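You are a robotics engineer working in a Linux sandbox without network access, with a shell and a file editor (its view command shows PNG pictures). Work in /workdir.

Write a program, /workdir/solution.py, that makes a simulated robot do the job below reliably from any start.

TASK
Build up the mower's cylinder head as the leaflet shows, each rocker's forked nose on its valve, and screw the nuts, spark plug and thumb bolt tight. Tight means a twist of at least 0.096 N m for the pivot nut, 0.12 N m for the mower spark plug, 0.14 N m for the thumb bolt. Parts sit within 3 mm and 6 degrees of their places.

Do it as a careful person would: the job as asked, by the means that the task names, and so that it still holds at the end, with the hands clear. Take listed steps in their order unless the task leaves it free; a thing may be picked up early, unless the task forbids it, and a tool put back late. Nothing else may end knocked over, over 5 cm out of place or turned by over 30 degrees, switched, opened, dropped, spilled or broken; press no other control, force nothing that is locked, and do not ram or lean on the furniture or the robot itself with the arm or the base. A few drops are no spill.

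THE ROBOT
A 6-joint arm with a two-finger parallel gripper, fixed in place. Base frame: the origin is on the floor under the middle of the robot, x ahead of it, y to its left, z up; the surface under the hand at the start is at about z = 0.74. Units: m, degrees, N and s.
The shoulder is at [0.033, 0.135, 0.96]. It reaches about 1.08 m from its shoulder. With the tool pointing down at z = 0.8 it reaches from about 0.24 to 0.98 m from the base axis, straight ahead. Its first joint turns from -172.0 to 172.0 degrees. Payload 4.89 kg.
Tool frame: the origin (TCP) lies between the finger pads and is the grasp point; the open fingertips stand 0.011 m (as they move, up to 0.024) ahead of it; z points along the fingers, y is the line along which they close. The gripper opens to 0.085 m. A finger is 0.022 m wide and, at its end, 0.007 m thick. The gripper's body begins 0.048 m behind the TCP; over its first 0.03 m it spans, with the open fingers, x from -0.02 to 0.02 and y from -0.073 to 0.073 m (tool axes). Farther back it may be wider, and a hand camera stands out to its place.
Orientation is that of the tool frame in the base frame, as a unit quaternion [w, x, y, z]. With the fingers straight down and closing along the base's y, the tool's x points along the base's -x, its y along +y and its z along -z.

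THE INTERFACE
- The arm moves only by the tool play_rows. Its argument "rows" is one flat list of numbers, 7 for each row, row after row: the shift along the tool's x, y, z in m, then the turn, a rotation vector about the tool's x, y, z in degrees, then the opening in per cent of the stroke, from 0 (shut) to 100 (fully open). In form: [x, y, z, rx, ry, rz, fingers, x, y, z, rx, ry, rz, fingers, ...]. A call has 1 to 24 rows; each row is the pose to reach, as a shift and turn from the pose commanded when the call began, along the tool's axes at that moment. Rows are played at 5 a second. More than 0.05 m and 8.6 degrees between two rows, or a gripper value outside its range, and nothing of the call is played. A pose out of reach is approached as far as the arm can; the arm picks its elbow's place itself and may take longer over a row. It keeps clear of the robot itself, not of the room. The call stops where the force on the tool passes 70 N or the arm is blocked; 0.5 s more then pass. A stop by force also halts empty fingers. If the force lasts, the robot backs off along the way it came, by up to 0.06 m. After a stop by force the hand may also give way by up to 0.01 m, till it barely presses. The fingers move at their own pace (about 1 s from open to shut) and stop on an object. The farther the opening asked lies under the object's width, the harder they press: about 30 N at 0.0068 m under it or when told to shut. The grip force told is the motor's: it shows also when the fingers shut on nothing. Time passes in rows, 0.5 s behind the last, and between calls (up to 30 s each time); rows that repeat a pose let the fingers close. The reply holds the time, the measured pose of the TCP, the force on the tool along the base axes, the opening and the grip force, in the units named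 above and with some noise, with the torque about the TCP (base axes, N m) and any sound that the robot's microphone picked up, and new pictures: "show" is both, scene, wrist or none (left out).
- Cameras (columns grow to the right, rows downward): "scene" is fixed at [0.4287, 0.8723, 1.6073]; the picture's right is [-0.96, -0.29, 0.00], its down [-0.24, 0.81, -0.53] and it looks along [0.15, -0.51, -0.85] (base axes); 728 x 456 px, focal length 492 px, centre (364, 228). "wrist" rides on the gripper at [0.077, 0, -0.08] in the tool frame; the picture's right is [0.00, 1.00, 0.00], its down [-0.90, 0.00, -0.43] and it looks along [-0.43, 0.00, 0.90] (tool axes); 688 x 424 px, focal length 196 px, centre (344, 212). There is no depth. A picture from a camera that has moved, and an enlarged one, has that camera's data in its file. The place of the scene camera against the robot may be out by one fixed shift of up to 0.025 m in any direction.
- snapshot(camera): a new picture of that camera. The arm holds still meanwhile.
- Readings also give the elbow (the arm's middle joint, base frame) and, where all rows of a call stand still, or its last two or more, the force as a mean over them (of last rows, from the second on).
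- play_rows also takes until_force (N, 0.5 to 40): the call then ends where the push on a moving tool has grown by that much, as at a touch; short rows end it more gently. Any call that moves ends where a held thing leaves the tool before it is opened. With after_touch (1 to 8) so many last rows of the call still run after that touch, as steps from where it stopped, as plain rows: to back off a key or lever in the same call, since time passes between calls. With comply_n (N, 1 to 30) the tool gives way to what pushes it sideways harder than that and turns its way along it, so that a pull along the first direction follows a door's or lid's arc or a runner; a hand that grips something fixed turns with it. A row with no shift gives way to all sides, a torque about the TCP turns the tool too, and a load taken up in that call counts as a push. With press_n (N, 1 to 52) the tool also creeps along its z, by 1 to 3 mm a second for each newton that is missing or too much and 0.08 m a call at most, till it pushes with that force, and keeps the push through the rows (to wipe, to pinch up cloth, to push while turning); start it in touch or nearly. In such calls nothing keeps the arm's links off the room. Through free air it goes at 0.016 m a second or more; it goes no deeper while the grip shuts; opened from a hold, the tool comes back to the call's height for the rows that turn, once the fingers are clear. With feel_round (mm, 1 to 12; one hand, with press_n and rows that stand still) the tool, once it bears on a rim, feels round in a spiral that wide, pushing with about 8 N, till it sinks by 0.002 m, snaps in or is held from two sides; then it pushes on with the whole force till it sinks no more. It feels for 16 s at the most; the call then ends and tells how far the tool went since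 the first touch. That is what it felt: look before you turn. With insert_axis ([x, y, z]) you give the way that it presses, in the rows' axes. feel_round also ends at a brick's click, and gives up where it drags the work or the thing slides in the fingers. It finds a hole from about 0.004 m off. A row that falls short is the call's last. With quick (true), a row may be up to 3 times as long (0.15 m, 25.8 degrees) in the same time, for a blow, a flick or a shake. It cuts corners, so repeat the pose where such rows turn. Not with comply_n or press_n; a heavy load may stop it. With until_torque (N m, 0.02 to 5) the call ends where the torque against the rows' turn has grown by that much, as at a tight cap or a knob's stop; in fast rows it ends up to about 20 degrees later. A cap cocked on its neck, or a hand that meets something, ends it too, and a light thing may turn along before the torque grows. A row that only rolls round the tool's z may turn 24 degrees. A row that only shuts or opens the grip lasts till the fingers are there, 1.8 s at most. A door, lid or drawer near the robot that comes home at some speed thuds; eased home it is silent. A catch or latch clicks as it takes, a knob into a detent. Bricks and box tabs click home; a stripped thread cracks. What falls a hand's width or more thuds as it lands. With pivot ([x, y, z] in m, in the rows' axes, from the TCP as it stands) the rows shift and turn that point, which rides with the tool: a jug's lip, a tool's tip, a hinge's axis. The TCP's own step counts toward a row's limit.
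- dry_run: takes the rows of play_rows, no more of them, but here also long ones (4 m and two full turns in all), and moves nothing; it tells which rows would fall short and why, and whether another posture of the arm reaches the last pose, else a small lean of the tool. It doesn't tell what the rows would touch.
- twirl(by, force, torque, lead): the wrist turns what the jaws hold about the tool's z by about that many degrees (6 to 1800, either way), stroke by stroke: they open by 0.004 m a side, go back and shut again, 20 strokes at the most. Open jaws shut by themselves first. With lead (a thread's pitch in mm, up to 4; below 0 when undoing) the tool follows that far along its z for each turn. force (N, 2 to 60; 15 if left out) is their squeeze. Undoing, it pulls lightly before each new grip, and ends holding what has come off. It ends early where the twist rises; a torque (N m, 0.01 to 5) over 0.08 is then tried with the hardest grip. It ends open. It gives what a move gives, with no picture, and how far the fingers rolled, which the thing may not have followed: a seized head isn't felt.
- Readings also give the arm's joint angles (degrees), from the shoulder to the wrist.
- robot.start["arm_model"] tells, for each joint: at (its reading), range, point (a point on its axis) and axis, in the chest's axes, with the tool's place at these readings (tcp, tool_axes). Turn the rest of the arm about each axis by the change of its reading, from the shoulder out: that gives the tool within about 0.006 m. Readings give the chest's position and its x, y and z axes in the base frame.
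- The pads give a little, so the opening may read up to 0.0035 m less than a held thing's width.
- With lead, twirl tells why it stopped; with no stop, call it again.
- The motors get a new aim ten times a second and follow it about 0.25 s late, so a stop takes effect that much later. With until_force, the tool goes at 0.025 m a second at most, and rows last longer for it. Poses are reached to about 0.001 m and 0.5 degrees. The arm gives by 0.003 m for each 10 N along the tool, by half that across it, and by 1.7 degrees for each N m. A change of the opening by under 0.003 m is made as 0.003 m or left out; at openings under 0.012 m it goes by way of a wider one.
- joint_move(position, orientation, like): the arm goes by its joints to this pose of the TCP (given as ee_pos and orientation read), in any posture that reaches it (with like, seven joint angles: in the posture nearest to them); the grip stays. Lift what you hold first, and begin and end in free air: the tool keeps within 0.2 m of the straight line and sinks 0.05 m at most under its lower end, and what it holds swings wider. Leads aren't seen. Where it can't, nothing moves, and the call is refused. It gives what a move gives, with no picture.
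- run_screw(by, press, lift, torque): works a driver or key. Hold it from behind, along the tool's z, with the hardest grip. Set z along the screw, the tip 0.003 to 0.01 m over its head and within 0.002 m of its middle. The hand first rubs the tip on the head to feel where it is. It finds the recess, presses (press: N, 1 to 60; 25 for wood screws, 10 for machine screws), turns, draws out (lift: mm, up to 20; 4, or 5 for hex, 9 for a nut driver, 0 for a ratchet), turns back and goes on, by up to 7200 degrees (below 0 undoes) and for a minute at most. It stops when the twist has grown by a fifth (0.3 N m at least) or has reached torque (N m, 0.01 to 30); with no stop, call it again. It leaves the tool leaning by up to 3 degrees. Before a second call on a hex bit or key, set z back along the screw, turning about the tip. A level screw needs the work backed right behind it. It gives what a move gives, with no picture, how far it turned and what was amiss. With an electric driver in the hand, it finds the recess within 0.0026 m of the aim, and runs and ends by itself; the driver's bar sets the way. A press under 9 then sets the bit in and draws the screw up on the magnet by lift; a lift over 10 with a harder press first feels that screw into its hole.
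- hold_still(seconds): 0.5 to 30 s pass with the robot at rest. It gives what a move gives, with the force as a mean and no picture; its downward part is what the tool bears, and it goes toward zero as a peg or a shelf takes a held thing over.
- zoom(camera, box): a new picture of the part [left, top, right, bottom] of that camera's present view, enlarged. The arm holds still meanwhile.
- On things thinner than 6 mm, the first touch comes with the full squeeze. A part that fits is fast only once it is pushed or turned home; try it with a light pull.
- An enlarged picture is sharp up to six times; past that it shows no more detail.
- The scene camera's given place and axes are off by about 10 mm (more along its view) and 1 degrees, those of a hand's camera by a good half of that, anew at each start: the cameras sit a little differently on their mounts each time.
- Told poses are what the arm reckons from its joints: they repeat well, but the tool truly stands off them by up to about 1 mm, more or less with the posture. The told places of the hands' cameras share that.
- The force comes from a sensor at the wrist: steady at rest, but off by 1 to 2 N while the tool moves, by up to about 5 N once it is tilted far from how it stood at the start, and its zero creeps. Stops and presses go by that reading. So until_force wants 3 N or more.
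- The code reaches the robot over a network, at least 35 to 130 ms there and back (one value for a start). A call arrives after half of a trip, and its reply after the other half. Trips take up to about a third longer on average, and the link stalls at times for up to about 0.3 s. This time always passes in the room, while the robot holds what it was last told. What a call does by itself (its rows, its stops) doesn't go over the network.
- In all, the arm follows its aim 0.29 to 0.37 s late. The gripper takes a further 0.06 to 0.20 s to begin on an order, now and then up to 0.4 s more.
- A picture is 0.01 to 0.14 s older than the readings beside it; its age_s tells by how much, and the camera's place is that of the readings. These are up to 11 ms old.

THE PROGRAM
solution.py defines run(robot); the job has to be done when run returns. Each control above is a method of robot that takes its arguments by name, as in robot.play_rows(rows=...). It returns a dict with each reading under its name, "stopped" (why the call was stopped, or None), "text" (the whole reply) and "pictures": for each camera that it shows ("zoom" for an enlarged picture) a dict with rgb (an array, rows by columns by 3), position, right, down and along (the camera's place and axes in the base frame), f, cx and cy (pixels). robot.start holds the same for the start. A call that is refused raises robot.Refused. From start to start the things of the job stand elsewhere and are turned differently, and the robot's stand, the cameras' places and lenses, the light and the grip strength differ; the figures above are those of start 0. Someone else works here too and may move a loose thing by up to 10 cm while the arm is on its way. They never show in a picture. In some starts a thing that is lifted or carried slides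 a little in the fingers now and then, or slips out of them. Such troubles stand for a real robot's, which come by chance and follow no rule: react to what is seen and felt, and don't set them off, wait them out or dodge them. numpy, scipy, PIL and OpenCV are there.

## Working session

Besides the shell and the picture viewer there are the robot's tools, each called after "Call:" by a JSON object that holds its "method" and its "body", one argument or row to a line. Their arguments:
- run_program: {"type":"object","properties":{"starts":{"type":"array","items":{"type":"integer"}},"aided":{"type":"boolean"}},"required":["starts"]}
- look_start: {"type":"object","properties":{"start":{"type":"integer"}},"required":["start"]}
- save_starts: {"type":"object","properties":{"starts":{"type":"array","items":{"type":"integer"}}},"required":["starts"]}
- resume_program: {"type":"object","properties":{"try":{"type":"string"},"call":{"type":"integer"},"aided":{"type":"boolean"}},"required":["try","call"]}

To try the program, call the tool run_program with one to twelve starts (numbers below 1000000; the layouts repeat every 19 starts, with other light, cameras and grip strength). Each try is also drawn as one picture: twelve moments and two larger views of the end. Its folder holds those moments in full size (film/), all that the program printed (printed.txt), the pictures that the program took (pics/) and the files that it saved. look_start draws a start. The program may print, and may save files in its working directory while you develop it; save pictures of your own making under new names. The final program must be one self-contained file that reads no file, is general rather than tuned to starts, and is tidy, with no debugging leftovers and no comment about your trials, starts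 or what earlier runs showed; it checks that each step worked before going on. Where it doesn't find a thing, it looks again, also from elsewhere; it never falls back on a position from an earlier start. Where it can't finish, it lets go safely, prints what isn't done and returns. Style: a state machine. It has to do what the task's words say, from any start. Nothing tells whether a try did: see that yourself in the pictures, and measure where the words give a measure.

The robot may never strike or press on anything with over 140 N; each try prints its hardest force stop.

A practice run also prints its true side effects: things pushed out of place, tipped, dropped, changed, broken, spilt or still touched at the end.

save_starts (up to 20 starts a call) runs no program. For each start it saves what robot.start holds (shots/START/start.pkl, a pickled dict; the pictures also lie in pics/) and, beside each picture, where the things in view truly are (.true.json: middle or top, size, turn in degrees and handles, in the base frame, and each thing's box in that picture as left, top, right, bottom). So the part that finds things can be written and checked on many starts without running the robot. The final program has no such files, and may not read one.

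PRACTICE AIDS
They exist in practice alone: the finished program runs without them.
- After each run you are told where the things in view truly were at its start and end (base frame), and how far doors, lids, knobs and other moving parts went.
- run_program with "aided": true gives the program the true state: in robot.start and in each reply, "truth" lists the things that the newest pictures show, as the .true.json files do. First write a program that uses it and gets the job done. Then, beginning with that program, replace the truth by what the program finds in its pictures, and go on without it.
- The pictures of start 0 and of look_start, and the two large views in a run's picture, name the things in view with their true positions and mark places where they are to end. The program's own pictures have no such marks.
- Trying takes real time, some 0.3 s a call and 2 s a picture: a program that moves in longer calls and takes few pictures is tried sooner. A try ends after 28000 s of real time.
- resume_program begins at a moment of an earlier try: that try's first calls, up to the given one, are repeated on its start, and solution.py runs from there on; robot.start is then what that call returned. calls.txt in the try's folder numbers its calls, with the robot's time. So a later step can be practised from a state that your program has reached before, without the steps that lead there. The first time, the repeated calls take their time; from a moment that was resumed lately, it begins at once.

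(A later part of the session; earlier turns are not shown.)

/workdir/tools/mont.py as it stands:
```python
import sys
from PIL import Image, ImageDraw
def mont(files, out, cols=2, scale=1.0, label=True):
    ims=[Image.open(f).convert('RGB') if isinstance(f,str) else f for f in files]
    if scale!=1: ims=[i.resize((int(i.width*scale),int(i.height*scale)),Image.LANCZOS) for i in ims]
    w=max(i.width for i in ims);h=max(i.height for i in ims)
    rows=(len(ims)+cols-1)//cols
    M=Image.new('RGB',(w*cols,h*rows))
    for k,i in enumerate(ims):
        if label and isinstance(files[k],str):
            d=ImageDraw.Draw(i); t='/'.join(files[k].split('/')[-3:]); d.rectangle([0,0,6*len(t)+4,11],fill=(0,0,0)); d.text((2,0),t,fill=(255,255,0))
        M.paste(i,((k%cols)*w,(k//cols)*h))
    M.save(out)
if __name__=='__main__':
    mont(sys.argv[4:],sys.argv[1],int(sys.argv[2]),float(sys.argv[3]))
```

View /workdir/v/a.png

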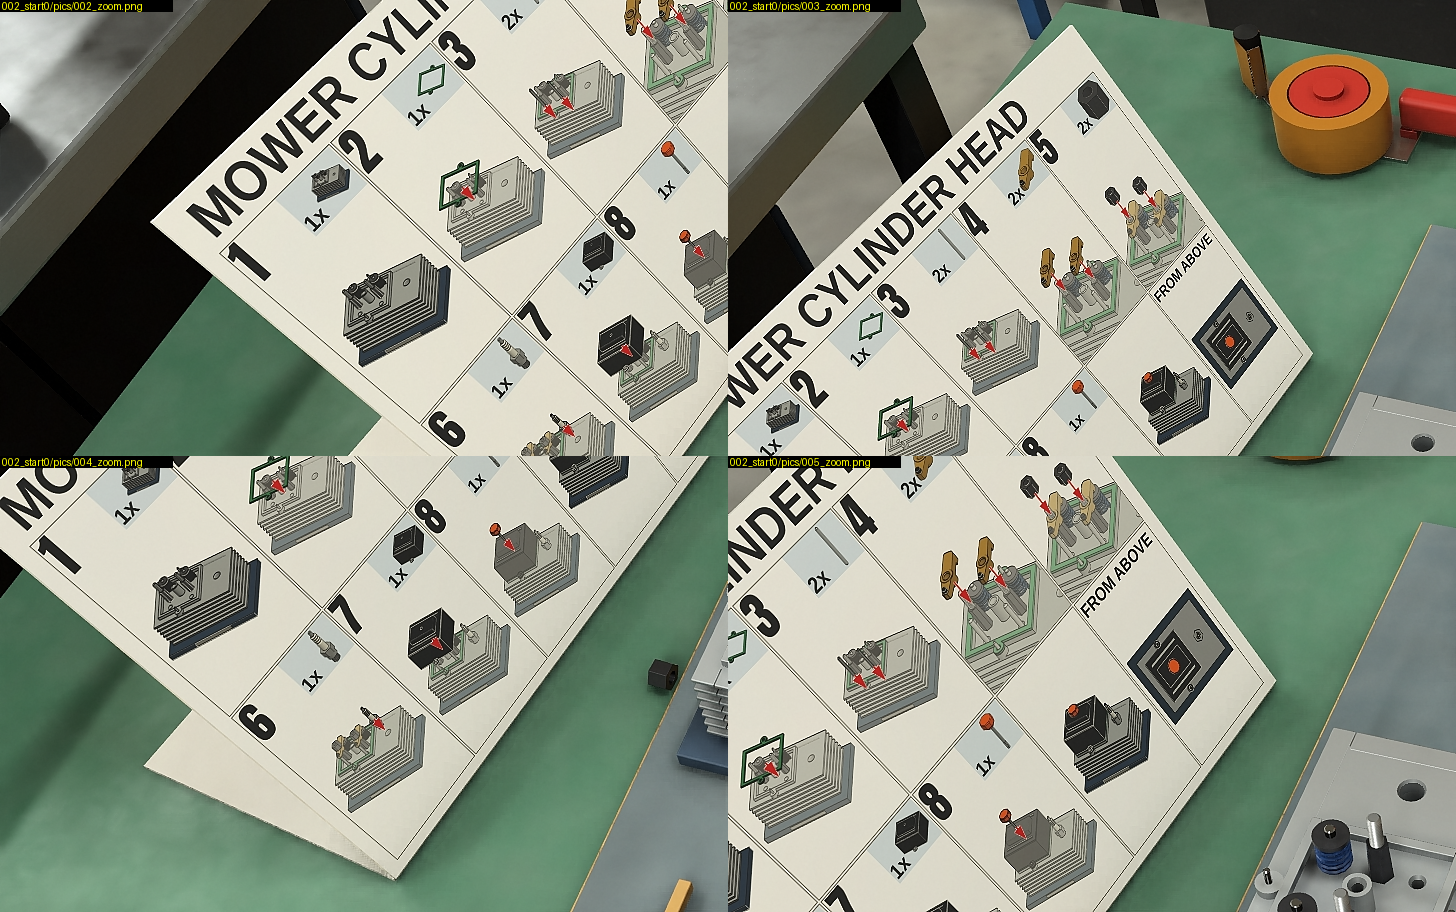

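View /workdir/v/b.png

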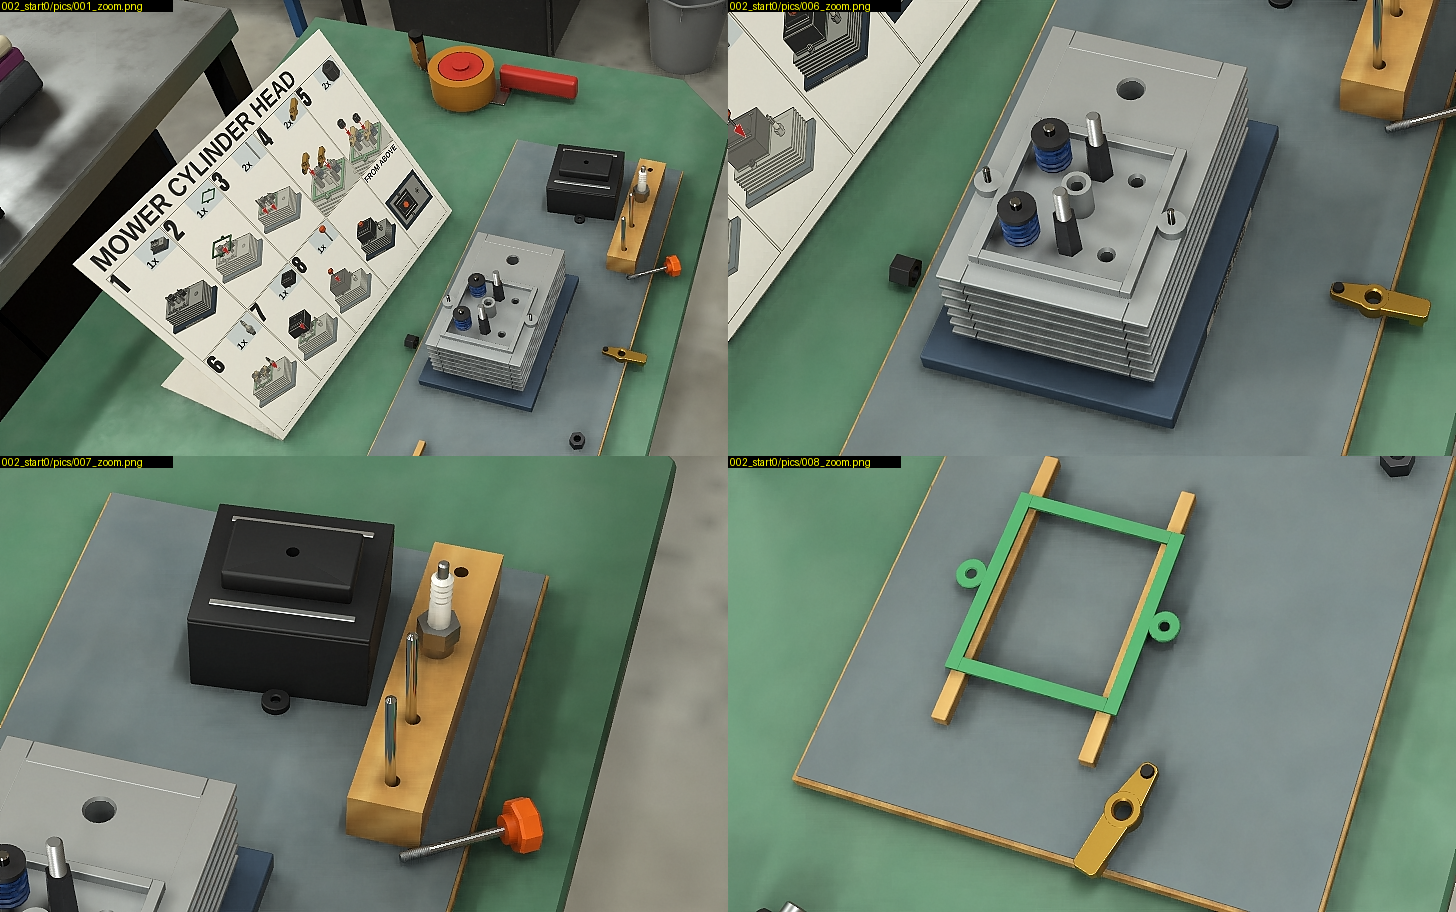

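```bash
cd /workdir; python3 - <<'EOF'
import json,pickle,numpy as np
for s in range(19):
    d=pickle.load(open(f'shots/{s}/start.pkl','rb'))
    th={}
    for c in ['scene','wrist']:
        for t in json.load(open(f'shots/{s}/pics/000_{c}.true.json'))['things']:
            th[(t['name'],tuple(t['centre']))]=t
    p=d['pictures']
    print('==',s,d['ee_pos'],d['chest position'],'scene',np.round(p['scene']['position'],2),np.round(p['scene']['along'],2),p['scene']['f'],p['wrist']['f'],p['scene']['rgb'].shape,p['wrist']['rgb'].shape)
    for k in sorted(th):
        t=th[k]; print('   ',t['name'][-12:],t['centre'],t['size'],t['yaw'],t['tilt'],t['foot_top_z'])
EOF
```

```text
== 0 [0.4346, 0.2131, 1.1329] [-0.0002, 0.0002, 0.96] scene [0.43 0.87 1.61] [ 0.15 -0.51 -0.85] 491.6 196.4 (456, 728, 3) (424, 688, 3)
    cover gasket [0.677, 0.6, 0.762] [0.1, 0.122, 0.002] -90.0 0 [0.761, 0.763]
    ylinder head [0.677, 0.342, 0.815] [0.215, 0.15, 0.127] -90.0 0 [0.752, 0.879]
    r spark plug [0.552, 0.085, 0.806] [0.024, 0.021, 0.073] -90.0 0 [0.77, 0.843]
    pivot nut [0.537, 0.474, 0.758] [0.017, 0.02, 0.013] -68.0 0 [0.752, 0.765]
    pivot nut [0.79, 0.387, 0.748] [0.017, 0.02, 0.013] -6.0 90 [0.74, 0.757]
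    push rod [0.554, 0.139, 0.799] [0.006, 0.006, 0.088] -90.0 3 [0.755, 0.843]
    push rod [0.554, 0.185, 0.799] [0.006, 0.006, 0.088] -90.0 3 [0.755, 0.843]
    rocker arm [0.512, 0.339, 0.758] [0.018, 0.058, 0.013] 90.0 0 [0.752, 0.764]
    rocker arm [0.613, 0.696, 0.758] [0.018, 0.058, 0.013] -14.0 0 [0.752, 0.764]
    thumb bolt [0.509, 0.191, 0.755] [0.03, 0.03, 0.076] 129.0 92 [0.734, 0.775]
    valve cover [0.638, 0.07, 0.784] [0.1, 0.122, 0.064] -174.0 0 [0.752, 0.816]
== 1 [0.4399, 0.1915, 1.1692] [0.0001, 0.0, 0.96] scene [0.27 0.28 2.11] [ 0.21 -0.04 -0.98] 626.4 196.4 (456, 728, 3) (424, 688, 3)
    cover gasket [0.677, 0.45, 0.762] [0.1, 0.122, 0.002] -90.0 0 [0.761, 0.763]
    ylinder head [0.677, 0.192, 0.815] [0.215, 0.15, 0.127] -90.0 0 [0.752, 0.879]
    r spark plug [0.552, -0.065, 0.806] [0.024, 0.021, 0.073] -90.0 0 [0.77, 0.843]
    pivot nut [0.49, 0.202, 0.748] [0.017, 0.02, 0.013] -24.0 90 [0.74, 0.757]
    pivot nut [0.787, 0.325, 0.748] [0.017, 0.02, 0.013] 90.0 90 [0.736, 0.761]
    push rod [0.554, -0.011, 0.799] [0.006, 0.006, 0.088] -90.0 3 [0.755, 0.843]
    push rod [0.554, 0.035, 0.799] [0.006, 0.006, 0.088] -90.0 3 [0.755, 0.843]
    rocker arm [0.484, 0.359, 0.745] [0.018, 0.058, 0.013] 179.0 177 [0.737, 0.753]
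    rocker arm [0.554, 0.531, 0.758] [0.018, 0.058, 0.013] -41.0 0 [0.752, 0.764]
    thumb bolt [0.631, 0.037, 0.761] [0.03, 0.03, 0.076] 15.0 80 [0.735, 0.787]
    valve cover [0.705, -0.097, 0.784] [0.1, 0.122, 0.064] 57.0 0 [0.752, 0.816]
== 2 [0.4093, 0.3582, 1.0926] [-0.0001, -0.0, 0.9602] scene [ 0.35 -0.06  1.79] [ 0.2   0.17 -0.97] 552.2 196.4 (456, 728, 3) (424, 688, 3)
    cover gasket [0.627, 0.4, 0.762] [0.1, 0.122, 0.002] -90.0 0 [0.761, 0.763]
    engine board [0.592, 0.15, 0.761] [0.74, 0.27, 0.042] -90.0 0 [0.74, 0.782]
    ylinder head [0.627, 0.142, 0.815] [0.215, 0.15, 0.127] -90.0 0 [0.752, 0.879]
    r spark plug [0.502, -0.115, 0.806] [0.024, 0.021, 0.073] -90.0 0 [0.77, 0.843]
    pivot nut [0.501, 0.382, 0.758] [0.017, 0.02, 0.013] -71.0 0 [0.752, 0.765]
    pivot nut [0.604, -0.01, 0.758] [0.017, 0.02, 0.013] 114.0 0 [0.752, 0.765]
    push rod [0.504, -0.061, 0.799] [0.006, 0.006, 0.088] -90.0 3 [0.755, 0.843]
    push rod [0.504, -0.015, 0.799] [0.006, 0.006, 0.088] -90.0 3 [0.755, 0.843]
    rocker arm [0.465, 0.149, 0.758] [0.018, 0.058, 0.013] -52.0 0 [0.752, 0.764]
    rocker arm [0.501, 0.497, 0.758] [0.018, 0.058, 0.013] 162.0 0 [0.752, 0.764]
    thumb bolt [0.494, -0.255, 0.749] [0.03, 0.03, 0.076] -98.0 80 [0.723, 0.775]
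    valve cover [0.658, -0.165, 0.784] [0.1, 0.122, 0.064] -161.0 0 [0.752, 0.816]
== 3 [0.5608, 0.1394, 1.113] [0.0002, -0.0001, 0.9599] scene [ 0.31 -0.07  2.13] [ 0.22  0.27 -0.94] 626.4 196.4 (456, 728, 3) (424, 688, 3)
    cover gasket [0.514, 0.514, 0.762] [0.1, 0.122, 0.002] -45.0 0 [0.761, 0.763]
    engine board [0.666, 0.312, 0.761] [0.74, 0.27, 0.042] -45.0 0 [0.74, 0.782]
    ylinder head [0.696, 0.332, 0.815] [0.215, 0.15, 0.127] -45.0 0 [0.752, 0.879]
    r spark plug [0.79, 0.061, 0.806] [0.024, 0.021, 0.073] -45.0 0 [0.77, 0.843]
    pivot nut [0.337, 0.455, 0.758] [0.017, 0.02, 0.013] -74.0 0 [0.752, 0.765]
    pivot nut [0.761, 0.201, 0.758] [0.017, 0.02, 0.013] 78.0 0 [0.752, 0.765]
    push rod [0.721, 0.133, 0.799] [0.006, 0.006, 0.088] -45.0 3 [0.755, 0.843]
    push rod [0.753, 0.101, 0.799] [0.006, 0.006, 0.088] -45.0 3 [0.755, 0.843]
    rocker arm [0.403, 0.586, 0.752] [0.018, 0.058, 0.013] 179.0 20 [0.736, 0.768]
    rocker arm [0.65, 0.502, 0.758] [0.018, 0.058, 0.013] 34.0 0 [0.752, 0.764]
    thumb bolt [0.875, -0.015, 0.754] [0.03, 0.03, 0.076] -11.0 91 [0.734, 0.775]
    valve cover [0.971, 0.159, 0.784] [0.1, 0.122, 0.064] 121.0 0 [0.752, 0.816]
== 4 [0.5671, 0.1068, 1.1336] [-0.0001, -0.0001, 0.96] scene [0.25 0.34 1.75] [ 0.37 -0.03 -0.93] 573.0 196.4 (456, 728, 3) (424, 688, 3)
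    cover gasket [0.727, 0.5, 0.762] [0.1, 0.122, 0.002] -90.0 0 [0.761, 0.763]
    engine board [0.692, 0.25, 0.761] [0.74, 0.27, 0.042] -90.0 0 [0.74, 0.782]
    ylinder head [0.727, 0.242, 0.815] [0.215, 0.15, 0.127] -90.0 0 [0.752, 0.879]
    r spark plug [0.602, -0.015, 0.806] [0.024, 0.021, 0.073] -90.0 0 [0.77, 0.843]
    pivot nut [0.615, 0.113, 0.758] [0.017, 0.02, 0.013] 84.0 0 [0.752, 0.765]
    pivot nut [0.616, 0.311, 0.758] [0.017, 0.02, 0.013] -63.0 0 [0.752, 0.765]
    push rod [0.604, 0.039, 0.799] [0.006, 0.006, 0.088] -90.0 3 [0.755, 0.843]
    push rod [0.604, 0.085, 0.799] [0.006, 0.006, 0.088] -90.0 3 [0.755, 0.843]
    rocker arm [0.561, 0.578, 0.758] [0.018, 0.058, 0.013] 152.0 0 [0.752, 0.764]
    rocker arm [0.637, 0.616, 0.758] [0.018, 0.058, 0.013] 122.0 0 [0.752, 0.764]
    thumb bolt [0.647, -0.039, 0.762] [0.03, 0.03, 0.076] -122.0 79 [0.74, 0.783]
    valve cover [0.778, -0.044, 0.784] [0.1, 0.122, 0.064] 167.0 0 [0.752, 0.816]
== 5 [0.1313, 0.5514, 1.0929] [0.0001, 0.0, 0.9601] scene [0.2  0.47 1.82] [ 0.4  -0.14 -0.9 ] 626.4 196.4 (456, 728, 3) (424, 688, 3)
    cover gasket [0.727, 0.55, 0.762] [0.1, 0.122, 0.002] -90.0 0 [0.761, 0.763]
    r spark plug [0.602, 0.035, 0.806] [0.024, 0.021, 0.073] -90.0 0 [0.77, 0.843]
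    pivot nut [0.584, 0.315, 0.758] [0.017, 0.02, 0.013] 98.0 0 [0.752, 0.765]
    pivot nut [0.599, 0.254, 0.758] [0.017, 0.02, 0.013] 101.0 0 [0.752, 0.765]
    push rod [0.604, 0.089, 0.799] [0.006, 0.006, 0.088] -90.0 3 [0.755, 0.843]
    push rod [0.604, 0.135, 0.799] [0.006, 0.006, 0.088] -90.0 3 [0.755, 0.843]
    rocker arm [0.616, 0.544, 0.758] [0.018, 0.058, 0.013] -72.0 0 [0.752, 0.764]
    rocker arm [0.737, 0.65, 0.758] [0.018, 0.058, 0.013] -143.0 0 [0.752, 0.764]
    thumb bolt [0.586, -0.08, 0.756] [0.03, 0.03, 0.076] -58.0 69 [0.728, 0.784]
    valve cover [0.731, 0.036, 0.784] [0.1, 0.122, 0.064] -140.0 0 [0.752, 0.816]
== 6 [0.3721, 0.2511, 1.1449] [-0.0, -0.0, 0.96] scene [-0.13  0.85  1.7 ] [ 0.63 -0.44 -0.64] 626.4 196.4 (456, 728, 3) (424, 688, 3)
    cover gasket [0.727, 0.5, 0.762] [0.1, 0.122, 0.002] -90.0 0 [0.761, 0.763]
    r spark plug [0.602, -0.015, 0.806] [0.024, 0.021, 0.073] -90.0 0 [0.77, 0.843]
    pivot nut [0.63, 0.47, 0.758] [0.017, 0.02, 0.013] 71.0 0 [0.752, 0.765]
    pivot nut [0.788, 0.398, 0.758] [0.017, 0.02, 0.013] 154.0 0 [0.752, 0.765]
    push rod [0.604, 0.039, 0.799] [0.006, 0.006, 0.088] -90.0 3 [0.755, 0.843]
    push rod [0.604, 0.085, 0.799] [0.006, 0.006, 0.088] -90.0 3 [0.755, 0.843]
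    rocker arm [0.558, 0.424, 0.758] [0.018, 0.058, 0.013] 20.0 0 [0.752, 0.764]
    rocker arm [0.569, 0.545, 0.758] [0.018, 0.058, 0.013] -74.0 0 [0.752, 0.764]
    thumb bolt [0.602, 0.148, 0.762] [0.03, 0.03, 0.076] 156.0 79 [0.74, 0.783]
    valve cover [0.698, 0.023, 0.784] [0.1, 0.122, 0.064] -92.0 0 [0.752, 0.816]
== 7 [0.0908, -0.5516, 1.1479] [0.0001, 0.0001, 0.96] scene [0.63 0.08 1.5 ] [-0.24 -0.66 -0.72] 482.6 196.4 (456, 728, 3) (424, 688, 3)
    cover gasket [0.656, -0.443, 0.762] [0.1, 0.122, 0.002] -135.0 0 [0.761, 0.763]
    r spark plug [0.203, -0.719, 0.806] [0.024, 0.021, 0.073] -135.0 0 [0.77, 0.843]
    pivot nut [0.526, -0.424, 0.758] [0.017, 0.02, 0.013] 58.0 0 [0.752, 0.765]
    pivot nut [0.61, -0.556, 0.758] [0.017, 0.02, 0.013] -125.0 0 [0.752, 0.765]
    push rod [0.243, -0.682, 0.799] [0.006, 0.006, 0.088] -135.0 3 [0.755, 0.843]
    push rod [0.275, -0.65, 0.799] [0.006, 0.006, 0.088] -135.0 3 [0.755, 0.843]
    rocker arm [0.436, -0.51, 0.758] [0.018, 0.058, 0.013] 127.0 0 [0.752, 0.764]
    rocker arm [0.647, -0.268, 0.758] [0.018, 0.058, 0.013] 161.0 0 [0.752, 0.764]
    thumb bolt [0.34, -0.814, 0.762] [0.03, 0.03, 0.076] 146.0 79 [0.74, 0.783]
    valve cover [0.268, -0.879, 0.784] [0.1, 0.122, 0.064] -44.0 0 [0.752, 0.816]
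== 8 [0.3358, 0.3664, 1.1682] [-0.0001, 0.0001, 0.9601] scene [0.48 0.1  1.79] [ 0.21  0.26 -0.94] 613.7 196.4 (456, 728, 3) (424, 688, 3)
    cover gasket [0.827, 0.55, 0.762] [0.1, 0.122, 0.002] -90.0 0 [0.761, 0.763]
    r spark plug [0.702, 0.035, 0.806] [0.024, 0.021, 0.073] -90.0 0 [0.77, 0.843]
    pivot nut [0.692, 0.33, 0.758] [0.017, 0.02, 0.013] -121.0 0 [0.752, 0.765]
    pivot nut [0.781, 0.659, 0.758] [0.017, 0.02, 0.013] -76.0 0 [0.752, 0.765]
    push rod [0.704, 0.089, 0.799] [0.006, 0.006, 0.088] -90.0 3 [0.755, 0.843]
    push rod [0.704, 0.135, 0.799] [0.006, 0.006, 0.088] -90.0 3 [0.755, 0.843]
    rocker arm [0.68, 0.615, 0.758] [0.018, 0.058, 0.013] 126.0 0 [0.752, 0.764]
    rocker arm [0.708, 0.424, 0.758] [0.018, 0.058, 0.013] -72.0 0 [0.752, 0.764]
    thumb bolt [0.699, 0.212, 0.762] [0.03, 0.03, 0.076] -63.0 79 [0.74, 0.783]
    valve cover [0.834, -0.017, 0.784] [0.1, 0.122, 0.064] -7.0 0 [0.752, 0.816]
== 9 [0.2327, 0.3638, 1.1067] [-0.0001, -0.0002, 0.96] scene [0.37 0.25 1.77] [ 0.19  0.12 -0.97] 606.9 196.4 (456, 728, 3) (424, 688, 3)
    cover gasket [0.627, 0.55, 0.762] [0.1, 0.122, 0.002] -90.0 0 [0.761, 0.763]
    r spark plug [0.502, 0.035, 0.806] [0.024, 0.021, 0.073] -90.0 0 [0.77, 0.843]
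    pivot nut [0.492, 0.36, 0.758] [0.017, 0.02, 0.013] -166.0 0 [0.752, 0.765]
    pivot nut [0.505, 0.656, 0.758] [0.017, 0.02, 0.013] 103.0 0 [0.752, 0.765]
    push rod [0.504, 0.089, 0.799] [0.006, 0.006, 0.088] -90.0 3 [0.755, 0.843]
    push rod [0.504, 0.135, 0.799] [0.006, 0.006, 0.088] -90.0 3 [0.755, 0.843]
    rocker arm [0.522, 0.477, 0.758] [0.018, 0.058, 0.013] -65.0 0 [0.752, 0.764]
    rocker arm [0.62, 0.656, 0.758] [0.018, 0.058, 0.013] -103.0 0 [0.752, 0.764]
    thumb bolt [0.47, 0.25, 0.755] [0.03, 0.03, 0.076] 116.0 92 [0.734, 0.777]
    valve cover [0.633, 0.091, 0.784] [0.1, 0.122, 0.064] -122.0 0 [0.752, 0.816]
== 10 [0.161, 0.402, 1.1195] [0.0, -0.0002, 0.9601] scene [0.36 0.18 1.79] [ 0.21  0.08 -0.97] 584.1 196.4 (456, 728, 3) (424, 688, 3)
    cover gasket [0.677, 0.45, 0.762] [0.1, 0.122, 0.002] -90.0 0 [0.761, 0.763]
    r spark plug [0.552, -0.065, 0.806] [0.024, 0.021, 0.073] -90.0 0 [0.77, 0.843]
    pivot nut [0.497, 0.335, 0.746] [0.017, 0.02, 0.013] 97.0 0 [0.74, 0.753]
    pivot nut [0.574, 0.246, 0.758] [0.017, 0.02, 0.013] 177.0 0 [0.752, 0.765]
    push rod [0.554, -0.011, 0.799] [0.006, 0.006, 0.088] -90.0 3 [0.755, 0.843]
    push rod [0.554, 0.035, 0.799] [0.006, 0.006, 0.088] -90.0 3 [0.755, 0.843]
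    rocker arm [0.509, 0.562, 0.758] [0.018, 0.058, 0.013] 162.0 0 [0.752, 0.765]
    rocker arm [0.52, 0.248, 0.758] [0.018, 0.058, 0.013] 170.0 0 [0.752, 0.764]
    thumb bolt [0.519, -0.141, 0.76] [0.03, 0.03, 0.076] -174.0 78 [0.733, 0.787]
    valve cover [0.723, -0.097, 0.784] [0.1, 0.122, 0.064] 122.0 0 [0.752, 0.816]
== 11 [0.2576, 0.4096, 1.1103] [-0.0002, 0.0001, 0.96] scene [0.5  0.32 1.82] [ 0.15  0.02 -0.99] 552.6 196.4 (456, 728, 3) (424, 688, 3)
    cover gasket [0.777, 0.55, 0.762] [0.1, 0.122, 0.002] -90.0 0 [0.761, 0.763]
    r spark plug [0.652, 0.035, 0.806] [0.024, 0.021, 0.073] -90.0 0 [0.77, 0.843]
    pivot nut [0.615, 0.275, 0.758] [0.017, 0.02, 0.013] 125.0 0 [0.752, 0.765]
    pivot nut [0.636, 0.391, 0.758] [0.017, 0.02, 0.013] 135.0 0 [0.752, 0.765]
    push rod [0.654, 0.089, 0.799] [0.006, 0.006, 0.088] -90.0 3 [0.755, 0.843]
    push rod [0.654, 0.135, 0.799] [0.006, 0.006, 0.088] -90.0 3 [0.755, 0.843]
    rocker arm [0.595, 0.315, 0.752] [0.018, 0.058, 0.013] -91.0 18 [0.737, 0.767]
    rocker arm [0.612, 0.641, 0.758] [0.018, 0.058, 0.013] -97.0 0 [0.752, 0.764]
    thumb bolt [0.652, 0.194, 0.762] [0.03, 0.03, 0.076] -77.0 79 [0.74, 0.783]
    valve cover [0.757, -0.017, 0.784] [0.1, 0.122, 0.064] -8.0 0 [0.752, 0.816]
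== 12 [0.5495, 0.1094, 1.1286] [0.0001, -0.0, 0.9599] scene [0.29 0.38 1.77] [ 0.26 -0.14 -0.96] 480.2 196.4 (456, 728, 3) (424, 688, 3)
    cover gasket [0.677, 0.5, 0.762] [0.1, 0.122, 0.002] -90.0 0 [0.761, 0.763]
    engine board [0.642, 0.25, 0.761] [0.74, 0.27, 0.042] -90.0 0 [0.74, 0.782]
    ylinder head [0.677, 0.242, 0.815] [0.215, 0.15, 0.127] -90.0 0 [0.752, 0.879]
    r spark plug [0.552, -0.015, 0.806] [0.024, 0.021, 0.073] -90.0 0 [0.77, 0.843]
    pivot nut [0.5, 0.454, 0.748] [0.017, 0.02, 0.013] 9.0 90 [0.74, 0.757]
    pivot nut [0.678, 0.575, 0.758] [0.017, 0.02, 0.013] 53.0 0 [0.752, 0.765]
    push rod [0.554, 0.039, 0.799] [0.006, 0.006, 0.088] -90.0 3 [0.755, 0.843]
    push rod [0.554, 0.085, 0.799] [0.006, 0.006, 0.088] -90.0 3 [0.755, 0.843]
    rocker arm [0.543, 0.454, 0.758] [0.018, 0.058, 0.013] -178.0 0 [0.752, 0.764]
    rocker arm [0.558, 0.536, 0.758] [0.018, 0.058, 0.013] -85.0 0 [0.752, 0.764]
    thumb bolt [0.481, -0.153, 0.749] [0.03, 0.03, 0.076] -176.0 80 [0.723, 0.775]
    valve cover [0.729, -0.045, 0.784] [0.1, 0.122, 0.064] -100.0 0 [0.752, 0.816]
== 13 [0.4677, 0.2743, 1.1499] [-0.0001, 0.0001, 0.9601] scene [0.41 0.21 1.81] [ 0.25  0.02 -0.97] 626.4 196.4 (456, 728, 3) (424, 688, 3)
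    cover gasket [0.727, 0.45, 0.762] [0.1, 0.122, 0.002] -90.0 0 [0.761, 0.763]
    r spark plug [0.602, -0.065, 0.806] [0.024, 0.021, 0.073] -90.0 0 [0.77, 0.843]
    pivot nut [0.537, 0.569, 0.748] [0.017, 0.02, 0.013] 84.0 90 [0.736, 0.761]
    pivot nut [0.806, 0.339, 0.758] [0.017, 0.02, 0.013] 167.0 0 [0.752, 0.765]
    push rod [0.604, -0.011, 0.799] [0.006, 0.006, 0.088] -90.0 3 [0.755, 0.843]
    push rod [0.604, 0.035, 0.799] [0.006, 0.006, 0.088] -90.0 3 [0.755, 0.843]
    rocker arm [0.646, 0.536, 0.758] [0.018, 0.058, 0.013] 58.0 0 [0.752, 0.764]
    rocker arm [0.733, 0.56, 0.758] [0.018, 0.058, 0.013] -130.0 0 [0.752, 0.764]
    thumb bolt [0.646, -0.165, 0.755] [0.03, 0.03, 0.076] 35.0 90 [0.74, 0.77]
    valve cover [0.71, -0.022, 0.784] [0.1, 0.122, 0.064] 52.0 0 [0.752, 0.816]
== 14 [0.4608, 0.1119, 1.1296] [-0.0001, -0.0, 0.9599] scene [0.53 0.85 1.55] [ 0.22 -0.59 -0.78] 508.0 196.4 (456, 728, 3) (424, 688, 3)
    cover gasket [0.827, 0.55, 0.762] [0.1, 0.122, 0.002] -90.0 0 [0.761, 0.763]
    r spark plug [0.702, 0.035, 0.806] [0.024, 0.021, 0.073] -90.0 0 [0.77, 0.843]
    pivot nut [0.678, 0.382, 0.758] [0.017, 0.02, 0.013] 91.0 0 [0.752, 0.765]
    pivot nut [0.869, 0.442, 0.758] [0.017, 0.02, 0.013] 54.0 0 [0.752, 0.765]
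    push rod [0.704, 0.089, 0.799] [0.006, 0.006, 0.088] -90.0 3 [0.755, 0.843]
    push rod [0.704, 0.135, 0.799] [0.006, 0.006, 0.088] -90.0 3 [0.755, 0.843]
    rocker arm [0.677, 0.62, 0.758] [0.018, 0.058, 0.013] 111.0 0 [0.752, 0.764]
    rocker arm [0.723, 0.474, 0.758] [0.018, 0.058, 0.013] 166.0 0 [0.752, 0.764]
    thumb bolt [0.669, -0.034, 0.762] [0.03, 0.03, 0.076] -80.0 79 [0.74, 0.783]
    valve cover [0.851, -0.031, 0.784] [0.1, 0.122, 0.064] 179.0 0 [0.752, 0.816]
== 15 [0.3576, 0.38, 1.1429] [-0.0, -0.0, 0.96] scene [0.44 0.19 1.81] [ 0.26  0.2  -0.94] 626.4 196.4 (456, 728, 3) (424, 688, 3)
    cover gasket [0.727, 0.6, 0.762] [0.1, 0.122, 0.002] -90.0 0 [0.761, 0.763]
    r spark plug [0.602, 0.085, 0.806] [0.024, 0.021, 0.073] -90.0 0 [0.77, 0.843]
    pivot nut [0.543, 0.484, 0.748] [0.017, 0.02, 0.013] -164.0 90 [0.74, 0.757]
    pivot nut [0.68, 0.707, 0.758] [0.017, 0.02, 0.013] 166.0 0 [0.752, 0.765]
    push rod [0.604, 0.139, 0.799] [0.006, 0.006, 0.088] -90.0 3 [0.755, 0.843]
    push rod [0.604, 0.185, 0.799] [0.006, 0.006, 0.088] -90.0 3 [0.755, 0.843]
    rocker arm [0.583, 0.635, 0.758] [0.018, 0.058, 0.013] -174.0 0 [0.752, 0.764]
    rocker arm [0.75, 0.701, 0.758] [0.018, 0.058, 0.013] 147.0 0 [0.752, 0.764]
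    thumb bolt [0.757, -0.008, 0.755] [0.03, 0.03, 0.076] 179.0 92 [0.734, 0.776]
    valve cover [0.758, 0.123, 0.784] [0.1, 0.122, 0.064] -167.0 0 [0.752, 0.816]
== 16 [0.5421, -0.1429, 1.1466] [-0.0, -0.0002, 0.96] scene [0.42 0.05 1.77] [ 0.2   0.3  -0.93] 575.2 196.4 (456, 728, 3) (424, 688, 3)
    cover gasket [0.727, 0.55, 0.762] [0.1, 0.122, 0.002] -90.0 0 [0.761, 0.763]
    r spark plug [0.602, 0.035, 0.806] [0.024, 0.021, 0.073] -90.0 0 [0.77, 0.843]
    pivot nut [0.538, 0.595, 0.748] [0.017, 0.02, 0.013] -10.0 90 [0.74, 0.757]
    pivot nut [0.601, 0.627, 0.758] [0.017, 0.02, 0.013] 70.0 0 [0.752, 0.765]
    push rod [0.604, 0.089, 0.799] [0.006, 0.006, 0.088] -90.0 3 [0.755, 0.843]
    push rod [0.604, 0.135, 0.799] [0.006, 0.006, 0.088] -90.0 3 [0.755, 0.843]
    rocker arm [0.597, 0.414, 0.758] [0.018, 0.058, 0.013] -8.0 0 [0.752, 0.764]
    rocker arm [0.771, 0.436, 0.758] [0.018, 0.058, 0.013] -121.0 0 [0.752, 0.764]
    thumb bolt [0.558, 0.246, 0.755] [0.03, 0.03, 0.076] 150.0 92 [0.734, 0.775]
    valve cover [0.749, -0.01, 0.784] [0.1, 0.122, 0.064] -93.0 0 [0.752, 0.816]
== 17 [0.4667, 0.235, 1.0744] [0.0, -0.0001, 0.96] scene [0.36 0.22 1.73] [ 0.29  0.19 -0.94] 626.4 196.4 (456, 728, 3) (424, 688, 3)
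    cover gasket [0.727, 0.55, 0.762] [0.1, 0.122, 0.002] -90.0 0 [0.761, 0.763]
    engine board [0.692, 0.3, 0.761] [0.74, 0.27, 0.042] -90.0 0 [0.74, 0.782]
    ylinder head [0.727, 0.292, 0.815] [0.215, 0.15, 0.127] -90.0 0 [0.752, 0.879]
    r spark plug [0.602, 0.035, 0.806] [0.024, 0.021, 0.073] -90.0 0 [0.77, 0.843]
    pivot nut [0.647, 0.652, 0.758] [0.017, 0.02, 0.013] -32.0 0 [0.752, 0.765]
    pivot nut [0.778, 0.439, 0.758] [0.017, 0.02, 0.013] -137.0 0 [0.752, 0.765]
    push rod [0.604, 0.089, 0.799] [0.006, 0.006, 0.088] -90.0 3 [0.755, 0.843]
    push rod [0.604, 0.135, 0.799] [0.006, 0.006, 0.088] -90.0 3 [0.755, 0.843]
    rocker arm [0.557, 0.535, 0.758] [0.018, 0.058, 0.013] -163.0 0 [0.752, 0.765]
    rocker arm [0.605, 0.362, 0.758] [0.018, 0.058, 0.013] 60.0 0 [0.752, 0.764]
    thumb bolt [0.787, 0.144, 0.762] [0.03, 0.03, 0.076] 106.0 79 [0.74, 0.783]
    valve cover [0.694, 0.099, 0.784] [0.1, 0.122, 0.064] 179.0 0 [0.752, 0.816]
== 18 [0.2242, 0.5083, 1.1655] [-0.0002, 0.0, 0.9601] scene [0.35 0.3  1.8 ] [ 0.27  0.07 -0.96] 626.4 196.4 (456, 728, 3) (424, 688, 3)
    cover gasket [0.677, 0.55, 0.762] [0.1, 0.122, 0.002] -90.0 0 [0.761, 0.763]
    r spark plug [0.552, 0.035, 0.806] [0.024, 0.021, 0.073] -90.0 0 [0.77, 0.843]
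    pivot nut [0.495, 0.518, 0.748] [0.017, 0.02, 0.013] -90.0 90 [0.74, 0.757]
    pivot nut [0.682, 0.649, 0.758] [0.017, 0.02, 0.013] 46.0 0 [0.752, 0.765]
    push rod [0.554, 0.089, 0.799] [0.006, 0.006, 0.088] -90.0 3 [0.755, 0.843]
    push rod [0.554, 0.135, 0.799] [0.006, 0.006, 0.088] -90.0 3 [0.755, 0.843]
    rocker arm [0.524, 0.626, 0.758] [0.018, 0.058, 0.013] -15.0 0 [0.752, 0.764]
    rocker arm [0.6, 0.663, 0.758] [0.018, 0.058, 0.013] 81.0 0 [0.752, 0.764]
    thumb bolt [0.567, 0.188, 0.762] [0.03, 0.03, 0.076] -16.0 79 [0.74, 0.783]
    valve cover [0.745, -0.021, 0.784] [0.1, 0.122, 0.064] 84.0 0 [0.752, 0.816]
```

```bash
cd /workdir; python3 tools/mont.py v/a.png 3 0.9 shots/{1,2,3,4,5,6,7,8,9}/pics/000_scene.png; python3 tools/mont.py v/b.png 3 0.9 shots/{10,11,12,13,14,15,16,17,18}/pics/000_scene.png
```

```text
(no output)
```

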